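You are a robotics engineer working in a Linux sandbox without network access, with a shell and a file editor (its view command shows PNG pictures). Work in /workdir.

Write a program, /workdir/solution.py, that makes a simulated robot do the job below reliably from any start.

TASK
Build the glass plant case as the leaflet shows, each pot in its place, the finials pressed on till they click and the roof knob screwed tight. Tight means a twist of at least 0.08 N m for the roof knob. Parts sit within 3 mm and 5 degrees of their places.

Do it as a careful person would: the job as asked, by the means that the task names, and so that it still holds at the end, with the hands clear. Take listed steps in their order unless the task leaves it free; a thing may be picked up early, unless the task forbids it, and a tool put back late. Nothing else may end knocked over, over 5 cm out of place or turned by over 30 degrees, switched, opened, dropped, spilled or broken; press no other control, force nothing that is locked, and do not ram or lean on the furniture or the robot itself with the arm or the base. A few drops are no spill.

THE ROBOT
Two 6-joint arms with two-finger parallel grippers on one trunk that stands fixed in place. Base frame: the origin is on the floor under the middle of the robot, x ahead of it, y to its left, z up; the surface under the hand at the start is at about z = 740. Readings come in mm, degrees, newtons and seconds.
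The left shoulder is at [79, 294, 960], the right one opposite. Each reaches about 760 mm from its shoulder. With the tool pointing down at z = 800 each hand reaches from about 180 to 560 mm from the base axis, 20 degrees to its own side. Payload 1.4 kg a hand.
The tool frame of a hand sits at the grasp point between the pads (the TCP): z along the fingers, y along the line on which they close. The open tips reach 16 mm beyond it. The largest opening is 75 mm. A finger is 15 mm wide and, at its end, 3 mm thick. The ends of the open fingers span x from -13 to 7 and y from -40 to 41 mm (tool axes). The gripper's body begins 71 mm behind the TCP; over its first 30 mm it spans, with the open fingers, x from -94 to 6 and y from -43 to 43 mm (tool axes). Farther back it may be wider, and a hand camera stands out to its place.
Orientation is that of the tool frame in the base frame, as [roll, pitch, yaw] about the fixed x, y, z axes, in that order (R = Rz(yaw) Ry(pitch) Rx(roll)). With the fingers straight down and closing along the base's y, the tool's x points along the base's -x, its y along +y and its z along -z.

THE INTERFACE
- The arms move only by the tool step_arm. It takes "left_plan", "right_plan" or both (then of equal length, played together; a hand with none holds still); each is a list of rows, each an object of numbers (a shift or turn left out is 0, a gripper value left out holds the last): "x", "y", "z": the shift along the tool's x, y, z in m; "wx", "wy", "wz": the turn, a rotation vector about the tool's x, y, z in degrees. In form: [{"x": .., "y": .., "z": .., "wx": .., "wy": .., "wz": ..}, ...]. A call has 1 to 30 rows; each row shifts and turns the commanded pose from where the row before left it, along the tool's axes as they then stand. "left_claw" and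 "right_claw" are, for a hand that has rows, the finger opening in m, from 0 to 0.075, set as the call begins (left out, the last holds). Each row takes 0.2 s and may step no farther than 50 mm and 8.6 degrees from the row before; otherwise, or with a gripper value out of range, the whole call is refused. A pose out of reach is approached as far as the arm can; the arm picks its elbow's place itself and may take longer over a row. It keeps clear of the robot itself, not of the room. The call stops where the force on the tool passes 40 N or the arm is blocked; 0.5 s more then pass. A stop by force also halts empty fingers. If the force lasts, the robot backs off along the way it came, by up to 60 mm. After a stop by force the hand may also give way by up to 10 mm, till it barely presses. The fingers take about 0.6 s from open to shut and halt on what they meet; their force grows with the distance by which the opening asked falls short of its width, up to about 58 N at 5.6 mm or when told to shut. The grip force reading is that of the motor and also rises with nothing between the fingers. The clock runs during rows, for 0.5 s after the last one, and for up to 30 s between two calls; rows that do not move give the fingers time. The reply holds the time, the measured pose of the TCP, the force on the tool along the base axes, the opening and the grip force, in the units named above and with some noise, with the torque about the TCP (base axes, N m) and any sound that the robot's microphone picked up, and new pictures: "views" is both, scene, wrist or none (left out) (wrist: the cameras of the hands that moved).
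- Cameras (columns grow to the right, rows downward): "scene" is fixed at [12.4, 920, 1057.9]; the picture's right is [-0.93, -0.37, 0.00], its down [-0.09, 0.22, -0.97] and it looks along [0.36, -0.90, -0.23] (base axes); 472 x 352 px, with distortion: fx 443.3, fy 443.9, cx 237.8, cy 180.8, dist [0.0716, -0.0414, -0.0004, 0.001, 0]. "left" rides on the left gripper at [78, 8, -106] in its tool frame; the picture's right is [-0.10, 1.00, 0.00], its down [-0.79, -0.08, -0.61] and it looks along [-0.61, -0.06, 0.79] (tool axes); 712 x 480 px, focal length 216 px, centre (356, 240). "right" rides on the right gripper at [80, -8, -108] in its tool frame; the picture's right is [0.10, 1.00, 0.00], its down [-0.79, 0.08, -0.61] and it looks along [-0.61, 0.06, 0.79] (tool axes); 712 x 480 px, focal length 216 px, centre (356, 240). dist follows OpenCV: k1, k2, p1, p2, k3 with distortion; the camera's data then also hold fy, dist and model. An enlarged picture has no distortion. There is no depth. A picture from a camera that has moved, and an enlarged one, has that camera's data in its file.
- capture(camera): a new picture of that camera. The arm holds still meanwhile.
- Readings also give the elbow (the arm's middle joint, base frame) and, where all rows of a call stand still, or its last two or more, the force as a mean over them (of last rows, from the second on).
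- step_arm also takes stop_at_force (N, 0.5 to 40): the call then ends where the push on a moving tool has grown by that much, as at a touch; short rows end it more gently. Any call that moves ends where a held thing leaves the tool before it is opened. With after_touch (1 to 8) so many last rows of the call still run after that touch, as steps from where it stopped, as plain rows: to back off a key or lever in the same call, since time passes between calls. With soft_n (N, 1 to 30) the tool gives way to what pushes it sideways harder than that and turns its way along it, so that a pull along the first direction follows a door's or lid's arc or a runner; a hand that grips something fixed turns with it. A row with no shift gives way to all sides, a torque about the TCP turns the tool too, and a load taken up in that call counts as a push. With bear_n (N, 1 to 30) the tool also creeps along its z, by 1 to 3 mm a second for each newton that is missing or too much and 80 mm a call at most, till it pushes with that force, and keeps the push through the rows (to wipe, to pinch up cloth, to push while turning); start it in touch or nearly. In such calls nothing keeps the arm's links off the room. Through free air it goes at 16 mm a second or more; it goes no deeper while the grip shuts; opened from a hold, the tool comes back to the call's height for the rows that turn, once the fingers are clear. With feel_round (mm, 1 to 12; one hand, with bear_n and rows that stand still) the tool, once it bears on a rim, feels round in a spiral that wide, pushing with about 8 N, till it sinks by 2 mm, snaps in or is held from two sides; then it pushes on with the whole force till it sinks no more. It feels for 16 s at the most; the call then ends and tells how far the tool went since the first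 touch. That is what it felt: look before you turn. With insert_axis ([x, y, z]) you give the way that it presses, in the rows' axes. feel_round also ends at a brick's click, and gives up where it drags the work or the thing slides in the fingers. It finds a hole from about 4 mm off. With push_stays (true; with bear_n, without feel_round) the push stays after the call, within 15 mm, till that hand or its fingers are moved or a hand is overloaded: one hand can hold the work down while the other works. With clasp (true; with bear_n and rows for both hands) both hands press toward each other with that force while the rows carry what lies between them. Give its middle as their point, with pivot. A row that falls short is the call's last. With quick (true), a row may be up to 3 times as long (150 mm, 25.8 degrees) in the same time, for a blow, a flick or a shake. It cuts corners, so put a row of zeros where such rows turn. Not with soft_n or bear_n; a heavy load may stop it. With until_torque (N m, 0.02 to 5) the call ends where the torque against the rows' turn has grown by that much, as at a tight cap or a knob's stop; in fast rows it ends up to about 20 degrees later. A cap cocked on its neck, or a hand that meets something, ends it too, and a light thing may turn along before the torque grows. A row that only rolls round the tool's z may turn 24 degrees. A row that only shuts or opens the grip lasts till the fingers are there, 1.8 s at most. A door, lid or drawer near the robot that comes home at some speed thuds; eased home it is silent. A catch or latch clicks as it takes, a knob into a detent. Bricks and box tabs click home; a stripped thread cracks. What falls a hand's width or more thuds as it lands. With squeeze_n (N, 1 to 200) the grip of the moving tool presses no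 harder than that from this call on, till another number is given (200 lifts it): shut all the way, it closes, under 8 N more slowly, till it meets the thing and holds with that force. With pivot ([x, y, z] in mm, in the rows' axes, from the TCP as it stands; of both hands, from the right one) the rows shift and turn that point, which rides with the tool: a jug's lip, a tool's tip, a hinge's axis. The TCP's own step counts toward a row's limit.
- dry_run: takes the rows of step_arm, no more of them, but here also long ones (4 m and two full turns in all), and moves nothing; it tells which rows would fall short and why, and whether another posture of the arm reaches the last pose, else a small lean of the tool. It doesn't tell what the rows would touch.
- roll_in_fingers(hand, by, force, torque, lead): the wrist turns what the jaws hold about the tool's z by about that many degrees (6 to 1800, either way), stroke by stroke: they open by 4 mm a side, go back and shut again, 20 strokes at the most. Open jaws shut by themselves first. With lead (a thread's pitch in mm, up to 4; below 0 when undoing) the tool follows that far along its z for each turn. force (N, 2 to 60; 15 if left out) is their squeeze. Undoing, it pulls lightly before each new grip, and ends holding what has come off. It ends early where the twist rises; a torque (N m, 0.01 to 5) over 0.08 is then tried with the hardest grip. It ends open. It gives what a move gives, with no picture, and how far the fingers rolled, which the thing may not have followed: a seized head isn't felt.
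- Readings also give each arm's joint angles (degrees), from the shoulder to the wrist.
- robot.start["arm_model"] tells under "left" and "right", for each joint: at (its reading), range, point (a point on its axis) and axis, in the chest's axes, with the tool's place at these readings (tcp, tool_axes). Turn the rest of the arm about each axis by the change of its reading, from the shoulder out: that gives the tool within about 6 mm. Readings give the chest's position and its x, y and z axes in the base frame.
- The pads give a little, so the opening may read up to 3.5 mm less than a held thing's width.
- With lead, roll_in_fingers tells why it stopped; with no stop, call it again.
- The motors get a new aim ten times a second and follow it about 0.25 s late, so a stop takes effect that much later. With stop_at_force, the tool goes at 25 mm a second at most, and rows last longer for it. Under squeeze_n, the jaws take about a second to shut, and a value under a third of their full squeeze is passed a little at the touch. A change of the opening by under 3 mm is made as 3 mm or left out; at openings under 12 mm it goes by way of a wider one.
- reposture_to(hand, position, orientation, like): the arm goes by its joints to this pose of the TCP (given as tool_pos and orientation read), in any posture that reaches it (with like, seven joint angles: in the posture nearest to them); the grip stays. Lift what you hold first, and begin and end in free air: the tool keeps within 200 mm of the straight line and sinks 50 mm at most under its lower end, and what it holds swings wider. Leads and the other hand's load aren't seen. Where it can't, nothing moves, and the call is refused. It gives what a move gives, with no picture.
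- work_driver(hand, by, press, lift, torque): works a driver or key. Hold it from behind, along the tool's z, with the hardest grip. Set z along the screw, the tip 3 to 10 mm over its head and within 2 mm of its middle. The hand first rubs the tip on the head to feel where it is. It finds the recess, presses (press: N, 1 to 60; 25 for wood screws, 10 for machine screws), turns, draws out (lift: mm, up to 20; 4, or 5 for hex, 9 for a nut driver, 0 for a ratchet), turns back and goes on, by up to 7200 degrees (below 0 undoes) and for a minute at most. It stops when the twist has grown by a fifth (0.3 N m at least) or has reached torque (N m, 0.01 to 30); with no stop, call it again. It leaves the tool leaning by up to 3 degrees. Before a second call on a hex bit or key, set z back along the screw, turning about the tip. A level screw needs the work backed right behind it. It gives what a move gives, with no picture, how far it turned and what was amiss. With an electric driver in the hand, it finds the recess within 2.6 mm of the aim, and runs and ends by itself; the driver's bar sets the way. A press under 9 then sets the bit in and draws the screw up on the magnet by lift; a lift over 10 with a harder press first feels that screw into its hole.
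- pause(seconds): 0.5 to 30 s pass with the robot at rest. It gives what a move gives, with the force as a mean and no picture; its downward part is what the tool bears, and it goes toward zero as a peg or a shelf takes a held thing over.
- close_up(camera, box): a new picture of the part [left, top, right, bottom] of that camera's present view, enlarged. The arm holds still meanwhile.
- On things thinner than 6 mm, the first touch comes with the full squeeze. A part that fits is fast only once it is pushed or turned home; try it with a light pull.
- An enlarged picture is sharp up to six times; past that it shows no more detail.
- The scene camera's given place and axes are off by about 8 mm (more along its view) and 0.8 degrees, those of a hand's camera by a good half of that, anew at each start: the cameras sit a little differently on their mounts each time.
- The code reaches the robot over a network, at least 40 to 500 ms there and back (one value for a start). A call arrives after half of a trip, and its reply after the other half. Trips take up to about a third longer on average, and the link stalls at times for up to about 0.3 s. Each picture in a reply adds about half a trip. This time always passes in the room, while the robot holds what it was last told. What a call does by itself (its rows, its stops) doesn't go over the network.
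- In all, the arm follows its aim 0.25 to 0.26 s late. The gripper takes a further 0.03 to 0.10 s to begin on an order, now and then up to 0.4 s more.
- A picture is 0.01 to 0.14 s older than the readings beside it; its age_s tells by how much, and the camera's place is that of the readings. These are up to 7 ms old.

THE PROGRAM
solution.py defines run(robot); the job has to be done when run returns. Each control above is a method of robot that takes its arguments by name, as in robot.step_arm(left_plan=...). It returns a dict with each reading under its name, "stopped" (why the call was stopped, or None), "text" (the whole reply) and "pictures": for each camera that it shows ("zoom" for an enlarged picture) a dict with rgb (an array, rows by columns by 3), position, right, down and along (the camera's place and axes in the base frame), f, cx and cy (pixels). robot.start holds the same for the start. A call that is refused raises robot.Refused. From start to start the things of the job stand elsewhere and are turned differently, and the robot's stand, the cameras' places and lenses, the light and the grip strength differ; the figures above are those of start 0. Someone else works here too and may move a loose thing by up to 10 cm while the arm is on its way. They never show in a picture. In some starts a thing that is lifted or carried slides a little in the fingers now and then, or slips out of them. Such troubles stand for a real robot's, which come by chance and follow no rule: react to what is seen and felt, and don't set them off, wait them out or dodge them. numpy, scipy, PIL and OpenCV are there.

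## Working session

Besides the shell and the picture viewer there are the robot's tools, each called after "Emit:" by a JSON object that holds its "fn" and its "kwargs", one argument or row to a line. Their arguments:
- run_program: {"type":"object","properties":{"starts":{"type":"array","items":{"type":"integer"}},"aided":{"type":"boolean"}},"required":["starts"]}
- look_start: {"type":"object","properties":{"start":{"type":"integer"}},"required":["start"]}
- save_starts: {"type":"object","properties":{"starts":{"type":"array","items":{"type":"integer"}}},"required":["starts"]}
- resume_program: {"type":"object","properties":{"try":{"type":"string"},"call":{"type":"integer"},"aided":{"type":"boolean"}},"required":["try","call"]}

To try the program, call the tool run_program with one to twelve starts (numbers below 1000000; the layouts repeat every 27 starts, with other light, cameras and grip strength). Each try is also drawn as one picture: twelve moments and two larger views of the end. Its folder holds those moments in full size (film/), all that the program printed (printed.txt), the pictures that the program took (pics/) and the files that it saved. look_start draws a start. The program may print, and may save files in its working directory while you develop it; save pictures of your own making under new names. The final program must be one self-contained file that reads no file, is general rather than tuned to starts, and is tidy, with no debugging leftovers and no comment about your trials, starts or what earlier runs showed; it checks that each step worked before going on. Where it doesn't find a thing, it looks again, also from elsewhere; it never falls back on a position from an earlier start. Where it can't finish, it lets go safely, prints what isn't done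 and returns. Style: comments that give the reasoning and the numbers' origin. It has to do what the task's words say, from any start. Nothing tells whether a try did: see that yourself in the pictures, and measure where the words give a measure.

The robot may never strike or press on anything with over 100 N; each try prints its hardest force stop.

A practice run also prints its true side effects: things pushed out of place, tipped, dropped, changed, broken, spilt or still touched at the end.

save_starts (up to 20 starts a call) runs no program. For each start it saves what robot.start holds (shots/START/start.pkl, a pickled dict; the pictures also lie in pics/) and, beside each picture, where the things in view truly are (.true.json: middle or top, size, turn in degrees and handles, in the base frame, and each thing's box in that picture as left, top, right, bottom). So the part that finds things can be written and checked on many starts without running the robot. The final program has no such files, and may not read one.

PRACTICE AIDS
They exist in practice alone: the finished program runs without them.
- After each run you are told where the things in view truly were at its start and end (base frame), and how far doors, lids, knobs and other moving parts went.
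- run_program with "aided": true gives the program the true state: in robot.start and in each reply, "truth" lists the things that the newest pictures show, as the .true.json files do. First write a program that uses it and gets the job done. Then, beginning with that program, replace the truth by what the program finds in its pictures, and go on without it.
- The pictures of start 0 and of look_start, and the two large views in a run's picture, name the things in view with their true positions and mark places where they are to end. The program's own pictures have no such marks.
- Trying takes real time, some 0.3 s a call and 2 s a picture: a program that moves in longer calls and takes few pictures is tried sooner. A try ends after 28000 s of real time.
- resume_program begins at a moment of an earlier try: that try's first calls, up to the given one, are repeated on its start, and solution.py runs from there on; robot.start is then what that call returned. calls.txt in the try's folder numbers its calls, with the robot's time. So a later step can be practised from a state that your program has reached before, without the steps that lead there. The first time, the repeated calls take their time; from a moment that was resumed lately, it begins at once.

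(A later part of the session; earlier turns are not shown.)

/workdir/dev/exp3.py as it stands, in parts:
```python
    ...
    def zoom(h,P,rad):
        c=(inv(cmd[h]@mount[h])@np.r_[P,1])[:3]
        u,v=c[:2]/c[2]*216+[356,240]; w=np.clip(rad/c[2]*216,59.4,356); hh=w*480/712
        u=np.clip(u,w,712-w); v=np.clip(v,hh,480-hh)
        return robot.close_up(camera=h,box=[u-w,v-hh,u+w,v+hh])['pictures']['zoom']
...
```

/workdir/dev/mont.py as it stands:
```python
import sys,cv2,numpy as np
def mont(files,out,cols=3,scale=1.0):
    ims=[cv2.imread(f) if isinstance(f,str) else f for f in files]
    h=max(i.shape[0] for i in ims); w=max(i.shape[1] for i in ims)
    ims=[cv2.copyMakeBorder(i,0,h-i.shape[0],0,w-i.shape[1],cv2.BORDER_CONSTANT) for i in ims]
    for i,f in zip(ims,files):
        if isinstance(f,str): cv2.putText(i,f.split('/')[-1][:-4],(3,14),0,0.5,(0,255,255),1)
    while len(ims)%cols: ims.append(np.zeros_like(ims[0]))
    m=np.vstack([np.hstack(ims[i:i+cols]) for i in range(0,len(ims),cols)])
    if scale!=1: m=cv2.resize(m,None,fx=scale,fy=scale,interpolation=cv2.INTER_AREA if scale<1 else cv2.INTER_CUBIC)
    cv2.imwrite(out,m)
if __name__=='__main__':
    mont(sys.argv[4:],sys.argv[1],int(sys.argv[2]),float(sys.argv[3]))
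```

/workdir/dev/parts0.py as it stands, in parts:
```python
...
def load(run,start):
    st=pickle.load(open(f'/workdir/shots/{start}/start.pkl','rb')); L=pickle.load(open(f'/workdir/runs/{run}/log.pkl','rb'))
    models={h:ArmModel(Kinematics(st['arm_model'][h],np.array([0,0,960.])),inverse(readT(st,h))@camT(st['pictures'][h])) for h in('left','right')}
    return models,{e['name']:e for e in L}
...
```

View /workdir/start0/pics/000_scene.png

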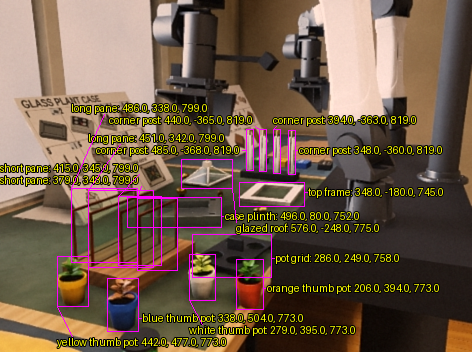

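View /workdir/start0/pics/000_left.png

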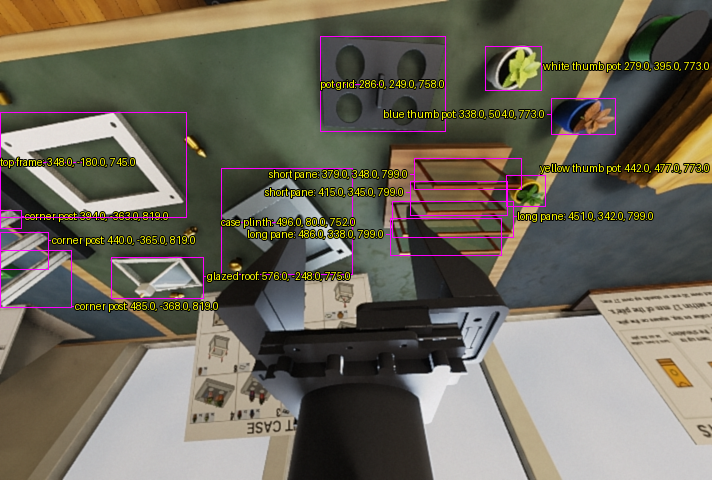

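View /workdir/start0/pics/000_right.png

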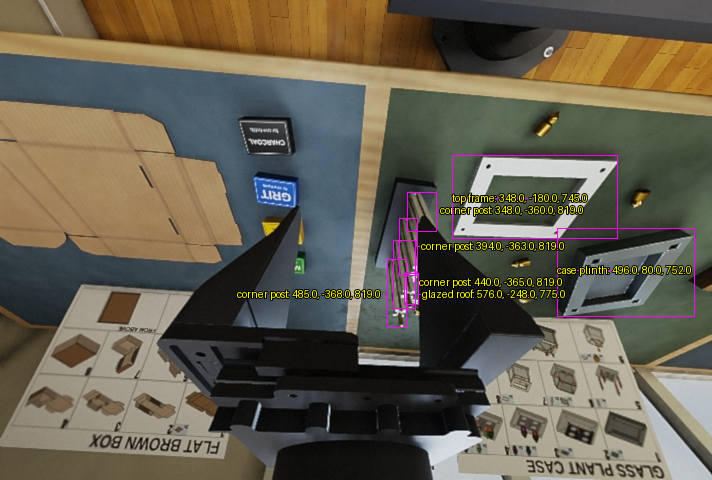

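```bash
cd /workdir; cat > dev/layouts.py <<'E'
import json,glob,numpy as np
def truth(s):
    out={}
    for f in sorted(glob.glob(f'/workdir/shots/{s}/pics/*.true.json')):
        d=json.load(open(f)); d=d if isinstance(d,list) else d.get('things',d)
        for t in d:
            key=(t['name'],tuple(np.round(t.get('middle',t.get('top')))))
            out[key]=t
    return list(out.values())
if __name__=='__main__':
    print(open(glob.glob('/workdir/shots/0/pics/*left*.true.json')[0]).read()[:900])
    for s in range(27):
        T=truth(s); g=lambda n:[t for t in T if n in t['name']]
        f=lambda t:'%d,%d'%tuple(t['middle'][:2])
        ft=lambda t:f(t)+'/%d'%t['turn']
        po=sorted(g('post'),key=lambda t:t['middle'][0]); pa=sorted(g('pane'),key=lambda t:t['middle'][0])
        print(s,'PL',*map(ft,g('plinth')),'GR',*map(ft,g('grid')),'FR',*map(ft,g('frame')),'RF',*map(ft,g('roof')),'PO',f(po[0]),ft(po[-1]),'PA',f(pa[0]),ft(pa[-1]),'pots',*map(f,g('thumb')))
E
python3 dev/layouts.py; ls pics
```

```text
{"time_s": 0.0, "things": [{"name": "case plinth", "centre": [496.0, 80.0, 752.0], "size": [196.0, 146.0, 24.0], "yaw": 24.0, "tilt": 0, "foot_top_z": [740.0, 764.0], "box": [221, 168, 352, 274]}, {"name": "pot grid", "centre": [286.0, 249.0, 758.0], "size": [139.0, 89.0, 36.0], "yaw": -98.0, "tilt": 0, "foot_top_z": [740.0, 776.0], "box": [320, 36, 445, 131]}, {"name": "orange thumb pot", "centre": [206.0, 394.0, 773.0], "size": [38.0, 38.0, 66.0], "yaw": 180.0, "tilt": 0, "foot_top_z": [740.0, 806.0]}, {"name": "blue thumb pot", "centre": [338.0, 504.0, 773.0], "size": [38.0, 38.0, 66.0], "yaw": 42.0, "tilt": 0, "foot_top_z": [740.0, 806.0], "box": [551, 98, 615, 134]}, {"name": "yellow thumb pot", "centre": [442.0, 477.0, 773.0], "size": [38.0, 38.0, 66.0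], "yaw": -97.0, "tilt": 0, "foot_top_z": [740.0, 806.0], "box": [506, 175, 545, 206]}, {"name": "white thumb pot", "centre": [279.0
m.png
m1.png
m2.png
s3AttributeError: 'NoneType' object has no attribute 'rint'

The above exception was the direct cause of the following exception:

Traceback (most recent call last):
  File "/workdir/dev/layouts.py", line 13, in <module>
    T=truth(s); g=lambda n:[t for t in T if n in t['name']]
  File "/workdir/dev/layouts.py", line 7, in truth
    key=(t['name'],tuple(np.round(t.get('middle',t.get('top')))))
                         ~~~~~~~~^^^^^^^^^^^^^^^^^^^^^^^^^^^^^^
TypeError: loop of ufunc does not support argument 0 of type NoneType which has no callable rint method
```

```bash
cd /workdir; sed -i "s/t.get('middle',t.get('top'))/t['centre']/; s/'middle'/'centre'/g; s/t\['turn'\]/t['yaw']/; /read()\[:900\]/d" dev/layouts.py; python3 dev/layouts.py; ls pics/s3 runs/006_start3/pics | head -100 | tr '\n' ' '
```

```text
0 PL 496,80/24 GR 286,249/-98 FR 348,-180/-87 RF 576,-248/85 PO 348,-360 485,-368/-93 PA 379,348 486,338/-95 pots 206,394 338,504 442,477 279,395
1 PL 476,82/-86 GR 374,292/84 FR 372,-128/-90 RF 568,-125/88 PO 438,-280 565,-333/-113 PA 491,303 594,335/-73 pots 317,131 462,464 280,257 355,420
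2 PL 437,200/-90 GR 346,400/-54 FR 373,-6/-179 RF 561,-19/-116 PO 559,-174 696,-192/-97 PA 510,401 614,429/-75 pots 488,594 360,608 306,146 347,537
3 PL 337,0/-90 GR 256,202/117 FR 266,-230/-94 RF 432,-225/-90 PO 454,-349 589,-377/-102 PA 401,241 509,230/-96 pots 266,353 333,416 218,415 439,394
4 PL 537,69/-41 GR 377,344/21 FR 324,-92/-94 RF 523,-139/2 PO 456,-308 593,-318/-94 PA 531,361 638,350/-96 pots 645,505 361,463 324,181 429,549
5 PL 475,198/-102 GR 326,422/-81 FR 351,-11/173 RF 532,-17/-90 PO 372,-199 487,-276/-124 PA 520,424 627,439/-82 pots 294,140 420,555 432,439 523,571
6 PL 567,74/175 GR 310,321/-73 FR 371,-56/-90 RF 535,-118/-12 PO 394,-325 528,-291/-76 PA 433,413 541,409/-92 pots 352,145 418,161 455,579 348,533
7 PL 514,91/154 GR 388,336/29 FR 385,-169/-93 RF 604,-119/1 PO 347,-317 483,-340/-100 PA 541,363 649,363/-90 pots 434,455 281,501 332,192 381,521
8 PL 446,-45/29 GR 229,85/-54 FR 274,-323/-83 RF 455,-270/163 PO 355,-482 493,-475/-87 PA 405,191 513,180/-96 pots 403,363 244,250 333,304 236,392
9 PL 511,55/102 GR 400,341/89 FR 495,-184/-9 RF 680,-30/101 PO 505,-331 642,-320/-86 PA 505,274 610,299/-77 pots 340,114 559,530 374,491 695,307
10 PL 351,90/172 GR 360,279/89 FR 314,-139/-98 RF 489,-174/116 PO 426,-336 564,-334/-89 PA 470,327 576,305/-102 pots 262,314 393,440 312,505 271,390
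11 PL 296,63/-63 GR 210,346/103 FR 338,-184/106 RF 516,-20/70 PO 474,-234 610,-259/-100 PA 404,293 512,293/-90 pots 326,366 428,447 354,477 256,478
12 PL 518,95/-36 GR 531,540/105 FR 542,-143/93 RF 755,-252/-38 PO 451,-349 580,-299/-69 PA 577,349 681,318/-107 pots 349,275 426,321 421,390 372,498
13 PL 456,112/-1 GR 372,305/-82 FR 388,-132/-90 RF 538,-127/77 PO 396,-285 534,-272/-84 PA 550,295 658,294/-90 pots 300,425 496,382 311,116 576,514
14 PL 445,94/-96 GR 340,297/-90 FR 380,-145/-89 RF 383,-408/-8 PO 508,-305 646,-307/-91 PA 490,334 597,323/-96 pots 424,439 410,542 514,515 428,313
15 PL 422,-113/-96 GR 367,92/169 FR 379,-340/-95 RF 554,-313/94 PO 468,-485 606,-485/-90 PA 491,141 598,154/-83 pots 379,247 411,385 432,306 710,173
16 PL 365,-16/-89 GR 243,233/50 FR 271,-243/-90 RF 526,-112/87 PO 276,-426 410,-393/-76 PA 363,202 471,193/-95 pots 466,451 337,400 421,382 212,429
17 PL 360,42/-101 GR 264,245/-87 FR 345,-227/-91 RF 539,-137/91 PO 465,-279 603,-272/-87 PA 446,328 553,318/-95 pots 221,121 584,462 380,324 290,390
18 PL 450,93/-1 GR 309,262/-172 FR 324,-104/-98 RF 485,-154/-79 PO 322,-319 459,-336/-97 PA 433,301 541,291/-95 pots 295,124 292,365 355,475 527,491
19 PL 376,65/69 GR 325,307/54 FR 313,-223/-106 RF 499,-189/-87 PO 484,-322 622,-321/-90 PA 451,295 559,295/-90 pots 484,446 392,434 578,50 203,398
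20 PL 357,-69/-168 GR 273,131/-89 FR 252,-272/-92 RF 474,-257/11 PO 385,-392 519,-425/-104 PA 374,222 482,219/-92 pots 190,199 295,290 540,81 382,428
21 PL 516,116/-174 GR 329,233/-83 FR 387,-145/94 RF 580,-73/-140 PO 522,-321 650,-269/-68 PA 506,335 614,341/-87 pots 305,455 443,417 429,303 680,407
22 PL 378,136/-93 GR 548,156/173 FR 350,-122/-91 RF 561,-48/-113 PO 433,-303 570,-294/-86 PA 441,345 549,345/-90 pots 534,476 255,208 355,491 626,388
23 PL 464,-33/110 GR 218,67/108 FR 283,-303/-96 RF 432,-275/-90 PO 401,-394 539,-400/-92 PA 392,227 500,226/-90 pots 260,333 285,413 560,301 329,141
24 PL 406,56/-59 GR 276,268/-5 FR 350,-201/-6 RF 577,-198/129 PO 363,-341 497,-372/-103 PA 403,328 511,331/-88 pots 311,481 268,378 469,498 683,224
25 PL 387,150/-90 GR 300,430/-115 FR 314,-75/-1 RF 514,-57/122 PO 396,-203 534,-204/-91 PA 443,391 551,393/-89 pots 267,109 349,574 465,584 553,163
26 PL 506,123/-107 GR 326,381/-101 FR 375,-103/-89 RF 560,-70/-165 PO 495,-191 632,-185/-87 PA 447,349 552,374/-77 pots 326,217 520,526 372,517 751,390
pics/s3: L0_0.png L0_1.png L10_0.png L10_1.png L11_0.png L11_1.png L12_0.png L12_1.png L13_0.png L13_1.png L13_2.png L13_3.png L13_4.png L1_0.png L1_1.png L2_0.png L2_1.png L3_0.png L3_1.png L4_0.png L4_1.png L6_0.png L6_1.png L7_0.png L7_1.png L8_0.png L8_1.png L9_0.png L9_1.png L9_2.png R0_0.png R0_1.png R10_0.png R10_1.png R11_0.png R11_1.png R1_0.png R1_1.png R2_0.png R2_1.png R3_0.png R3_1.png R4_0.png R4_1.png R6_0.png R6_1.png R6_2.png R6_3.png R7_0.png R7_1.png R7_2.png R7_3.png R8_0.png R9_0.png R9_1.png  runs/006_start3/pics: 000_left.json 000_left.png 000_right.json 000_right.png 000_scene.json 000_scene.png 003_left.json 003_left.png 005_zoom.json 005_zoom.png 007_left.json 007_left.png 008_zoom.json 008_zoom.png 011_left.json 011_left.png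 012_zoom.json 012_zoom.png 015_left.json 015_left.png 016_zoom.json 016_zoom.png 018_left.json 018_left.png 019_zoom.json 019_zoom.png 022_left.json 022_left.png 023_zoom.json 023_zoom.png 025_left.json 025_left.png 026_zoom.json 026_zoom.png 029_left.json 029_left.png 030_zoom.json 030_zoom.png 032_left.json 032_left.png 033_zoom.json 033_zoom.png 
```

```bash
cd /workdir; python3 dev/mont.py pics/m.png 6 0.42 pics/s3/L1_1.png pics/s3/L2_1.png pics/s3/L3_1.png pics/s3/L4_1.png pics/s3/L6_1.png pics/s3/L9_1.png pics/s3/L10_1.png pics/s3/L12_1.png pics/s3/L13_1.png pics/s3/L13_2.png pics/s3/L13_3.png pics/s3/L13_4.png pics/s3/R2_1.png pics/s3/R3_1.png pics/s3/R4_1.png pics/s3/R6_1.png pics/s3/R6_2.png pics/s3/R6_3.png pics/s3/R7_1.png pics/s3/R7_2.png pics/s3/R7_3.png pics/s3/R9_1.png pics/s3/R10_1.png pics/s3/R11_1.png
```

```text
(no output)
```

View /workdir/pics/m.png

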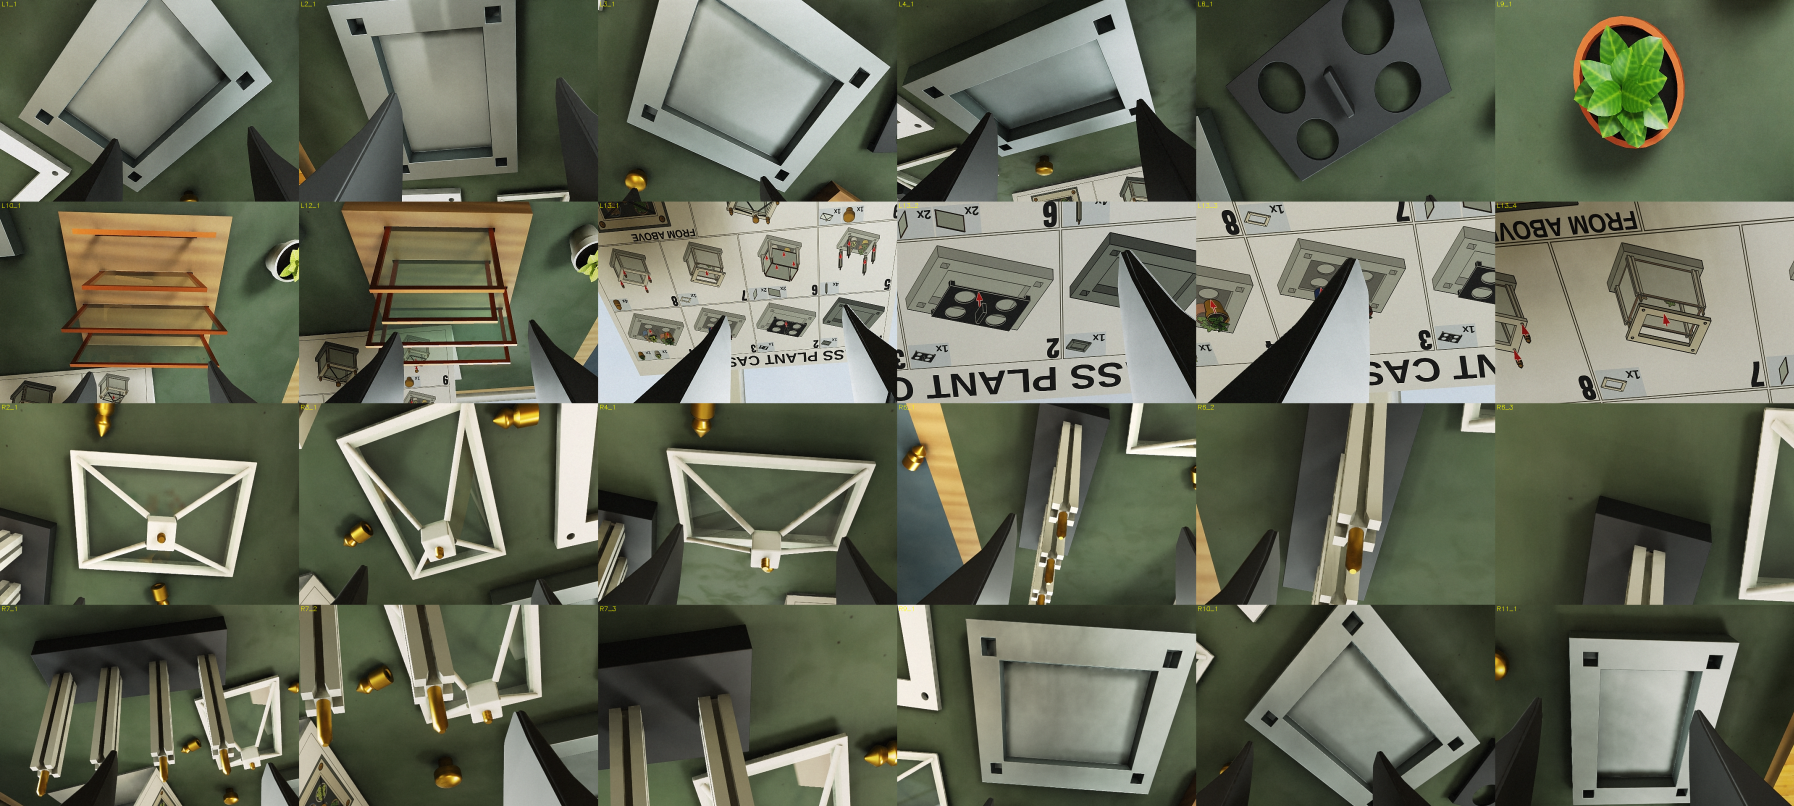

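```bash
cd /workdir; for r in 003_start6 004_start4 005_start6; do echo $r; ls runs/$r/pics/*.png | xargs -n1 basename | tr '\n' ' '; done; python3 - <<'E'
import sys; sys.path.insert(0,'dev')
import cv2,glob
from mont import mont
fs=sorted(glob.glob('runs/005_start6/pics/*zoom.png'))
print(len(fs))
mont([cv2.rotate(cv2.imread(f),cv2.ROTATE_180) for f in fs][:16],'pics/m.png',4,.6)
E
```

```text
003_start6
000_left.png 000_right.png 000_scene.png 001_zoom.png 002_zoom.png 003_zoom.png 004_zoom.png 005_zoom.png 006_zoom.png 007_zoom.png 008_zoom.png 004_start4
000_left.png 000_right.png 000_scene.png 005_start6
000_left.png 000_right.png 000_scene.png 0Traceback (most recent call last):
  File "<stdin>", line 6, in <module>
  File "/workdir/dev/mont.py", line 4, in mont
    h=max(i.shape[0] for i in ims); w=max(i.shape[1] for i in ims)
ValueError: max() iterable argument is empty
```

View /workdir/pics/m.png

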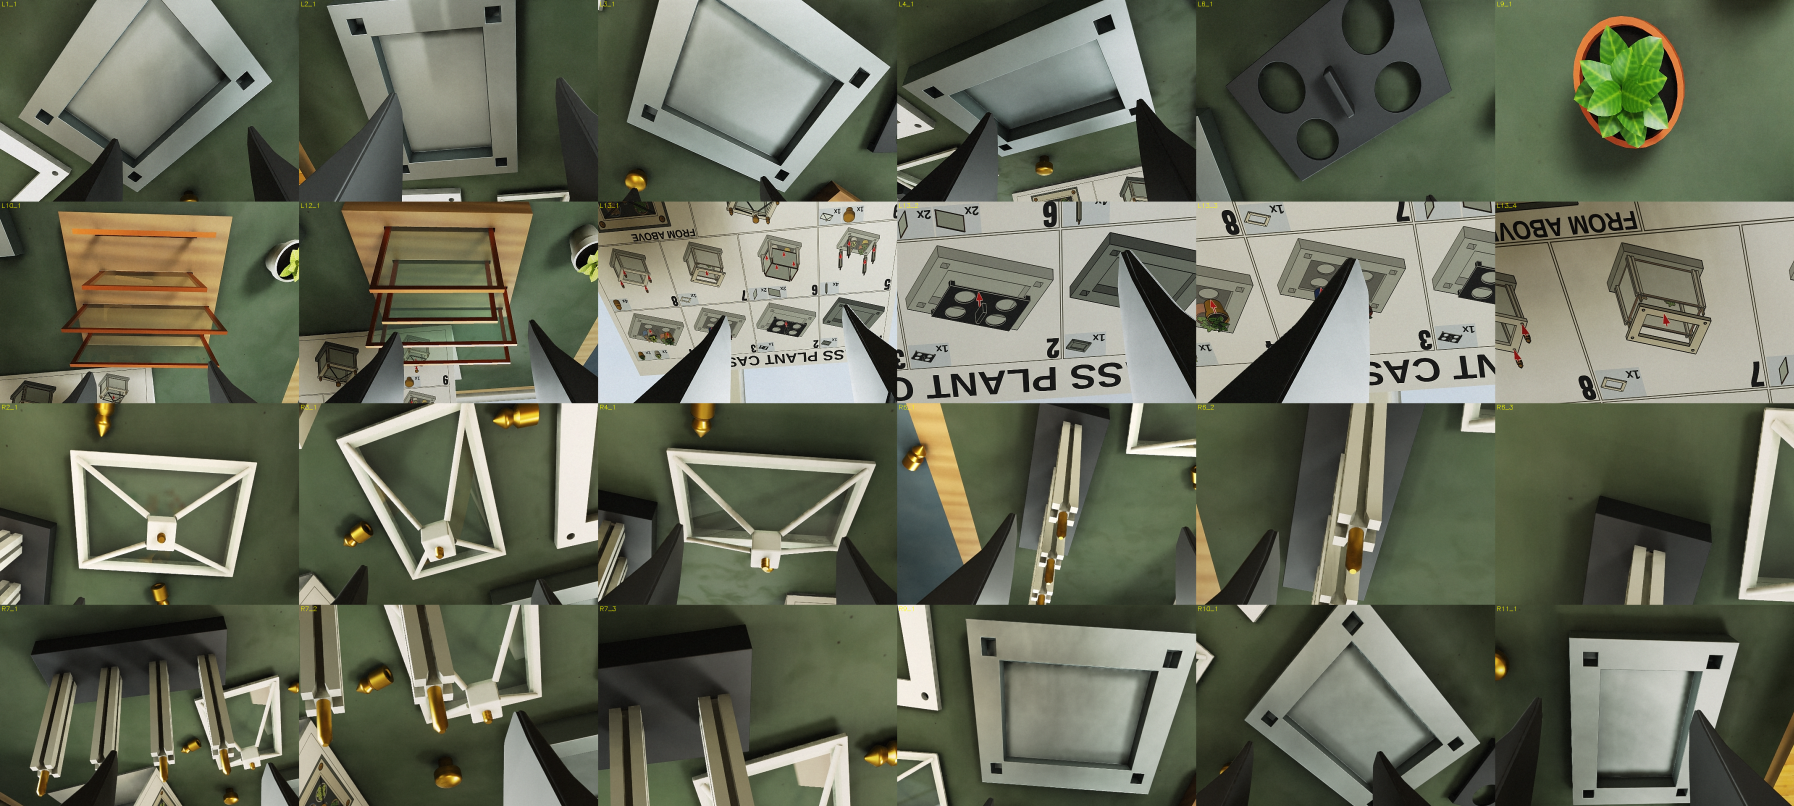

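```bash
cd /workdir; python3 dev/mont.py pics/m.png 3 0.85 runs/003_start6/pics/00[1-8]_zoom.png
```

```text
(no output)
```

View /workdir/pics/m.png

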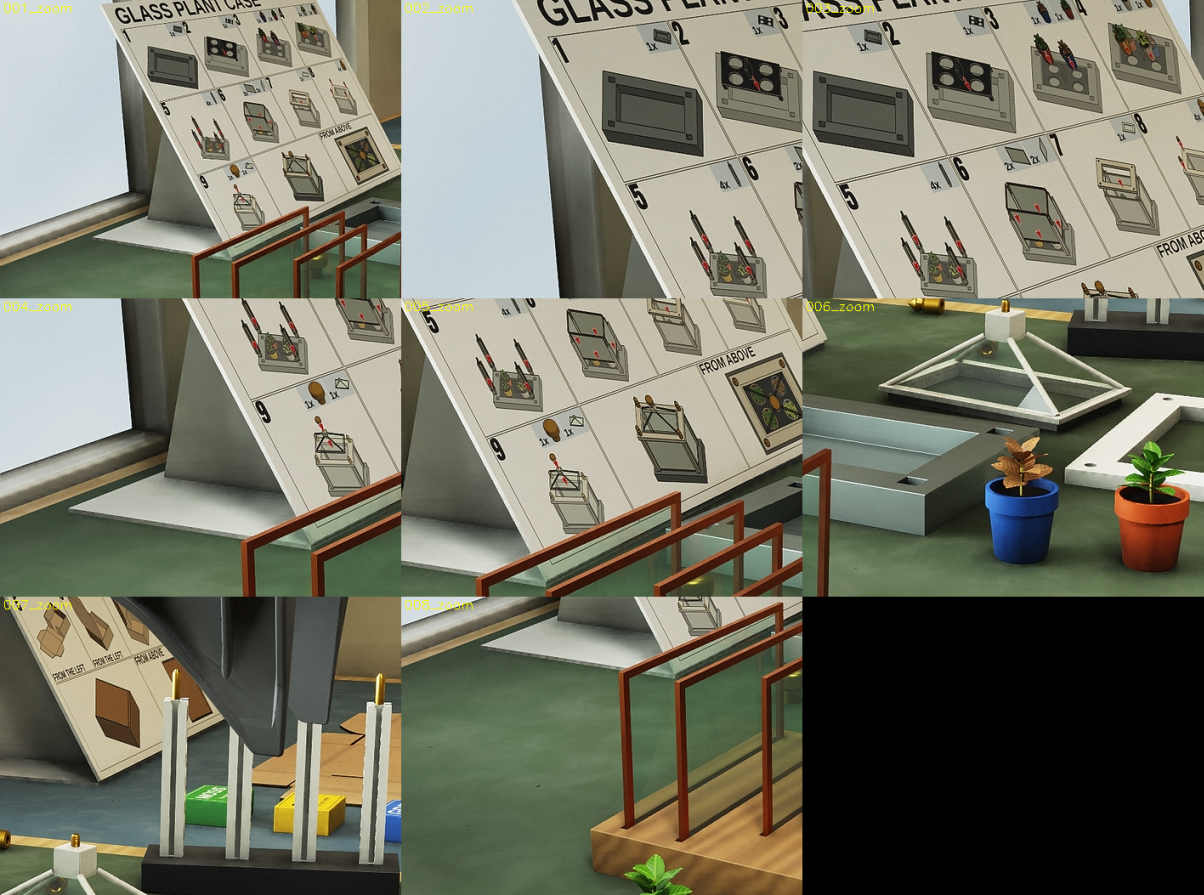

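```bash
cd /workdir; python3 - <<'E'
import pickle,json,glob,numpy as np
for s in range(0,29):
    st=pickle.load(open(f'shots/{s}/start.pkl','rb'))
    d=json.load(open(glob.glob(f'shots/{s}/pics/*left*.true.json')[0]))
    print(s,st['chest position'],st['left_tool_pos'],st['right_tool_pos'],[t['foot_top_z'] for t in d['things'] if 'plinth' in t['name']],st['pictures']['left']['f'],st['pictures']['right']['f'],st['pictures']['left']['rgb'].shape, st['left_width'])
E
python3 - <<'E'
import sys; sys.path.insert(0,'/workdir/dev')
import cv2
from mont import mont
mont([cv2.rotate(cv2.imread(f'/workdir/shots/{s}/pics/000_left.png'),cv2.ROTATE_180) for s in (1,2,4,5,7,9,12,15,21,22,24,26)],'/workdir/pics/m.png',4,.68)
E
```

```text
0 [-0.0, -0.1, 959.9] [335.1, 209.3, 961.6] [277.7, -440.8, 960.7] [[740.0, 764.0]] 216.1 216.1 (480, 712, 3) 74.9
1 [0.0, 0.1, 959.9] [232.4, 490.9, 988.5] [283.5, -427.0, 959.0] [[740.0, 764.0]] 216.1 216.1 (480, 712, 3) 74.9
2 [-0.0, 0.2, 960.2] [226.2, 501.2, 960.9] [271.0, -37.9, 960.6] [[740.0, 764.0]] 216.1 216.1 (480, 712, 3) 75.1
3 [0.1, -0.2, 959.9] [320.7, 95.9, 960.4] [342.3, -197.8, 960.5] [[740.0, 764.0]] 216.1 216.1 (480, 712, 3) 75.0
4 [0.1, -0.1, 959.8] [348.6, 186.1, 961.4] [308.4, -128.3, 1010.4] [[740.0, 764.0]] 216.1 216.1 (480, 712, 3) 75.0
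5 [0.0, 0.0, 959.8] [292.5, 264.3, 996.0] [306.0, -377.2, 958.6] [[740.0, 764.0]] 216.1 216.1 (480, 712, 3) 75.0
6 [0.0, 0.1, 960.2] [300.4, 255.1, 961.7] [293.4, -411.9, 959.8] [[740.0, 764.0]] 216.1 216.1 (480, 712, 3) 74.9
7 [-0.1, -0.1, 960.2] [239.2, 490.4, 982.3] [278.7, -433.3, 958.7] [[740.0, 764.0]] 216.1 216.1 (480, 712, 3) 75.1
8 [-0.2, 0.0, 959.9] [315.1, 113.2, 961.5] [234.4, -490.0, 1026.8] [[740.0, 764.0]] 216.1 216.1 (480, 712, 3) 74.9
9 [0.0, -0.2, 960.1] [265.1, 453.1, 1004.2] [255.3, -469.4, 1019.7] [[740.0, 764.0]] 216.1 216.1 (480, 712, 3) 74.9
10 [0.1, 0.0, 959.9] [233.2, 496.0, 990.9] [266.2, -63.9, 961.2] [[740.0, 764.0]] 216.1 216.1 (480, 712, 3) 75.0
11 [-0.1, 0.2, 960.0] [235.2, 492.5, 960.2] [314.5, -112.0, 960.7] [[740.0, 764.0]] 216.1 216.1 (480, 712, 3) 75.0
12 [0.1, -0.1, 959.9] [352.6, 178.0, 961.7] [284.9, -432.4, 961.3] [[740.0, 764.0]] 216.1 216.1 (480, 712, 3) 75.0
13 [0.2, -0.1, 960.1] [259.3, 466.4, 1010.2] [262.5, -457.3, 999.5] [[740.0, 764.0]] 216.1 216.1 (480, 712, 3) 74.9
14 [0.0, -0.0, 959.8] [265.3, 584.8, 961.2] [271.7, -26.6, 961.0] [[740.0, 764.0]] 216.1 216.1 (480, 712, 3) 74.9
15 [-0.1, 0.0, 960.0] [293.4, 405.6, 957.2] [323.1, -226.8, 1017.2] [[740.0, 764.0]] 216.1 216.1 (480, 712, 3) 75.0
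16 [-0.0, -0.1, 960.0] [268.9, 449.5, 1021.5] [351.8, -177.7, 960.7] [[740.0, 764.0]] 216.1 216.1 (480, 712, 3) 75.0
17 [-0.0, 0.0, 960.0] [293.6, 158.8, 1005.5] [271.3, -450.0, 959.8] [[740.0, 764.0]] 216.1 216.1 (480, 712, 3) 74.9
18 [-0.2, 0.0, 959.9] [310.2, 125.6, 1008.1] [312.6, -120.2, 961.4] [[740.0, 764.0]] 216.1 216.1 (480, 712, 3) 75.0
19 [-0.0, -0.1, 960.0] [306.8, 133.9, 990.1] [304.3, -139.7, 961.7] [[740.0, 764.0]] 216.1 216.1 (480, 712, 3) 75.0
20 [0.0, -0.2, 960.2] [269.0, 51.6, 961.3] [363.9, -219.8, 961.7] [[740.0, 764.0]] 216.1 216.1 (480, 712, 3) 74.9
21 [-0.0, -0.1, 960.1] [296.6, 554.3, 961.3] [314.5, -114.7, 961.6] [[740.0, 764.0]] 216.1 216.1 (480, 712, 3) 75.0
22 [0.0, 0.1, 960.1] [232.2, 494.6, 960.6] [284.1, -426.8, 957.7] [[740.0, 764.0]] 216.1 216.1 (480, 712, 3) 75.1
23 [-0.1, 0.0, 959.9] [262.1, 80.2, 1002.3] [285.2, -173.4, 994.7] [[740.0, 764.0]] 216.1 216.1 (480, 712, 3) 75.1
24 [0.1, -0.1, 960.0] [323.5, 225.5, 961.6] [279.1, -436.1, 1012.6] [[740.0, 764.0]] 216.1 216.1 (480, 712, 3) 75.0
25 [0.1, -0.1, 960.2] [334.9, 336.1, 960.5] [303.1, -390.1, 958.5] [[740.0, 764.0]] 216.1 216.1 (480, 712, 3) 75.0
26 [0.0, -0.0, 960.2] [220.4, 499.8, 1025.6] [291.2, -417.6, 960.3] [[740.0, 764.0]] 216.1 216.1 (480, 712, 3) 75.0
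27 [0.2, -0.1, 959.9] [348.7, 185.9, 961.5] [277.1, -440.0, 960.7] [[740.0, 764.0]] 216.1 216.1 (480, 712, 3) 74.9
28 [0.0, -0.2, 960.3] [288.0, 565.0, 960.9] [283.4, -426.9, 958.6] [[740.0, 764.0]] 216.1 216.1 (480, 712, 3) 75.1
```

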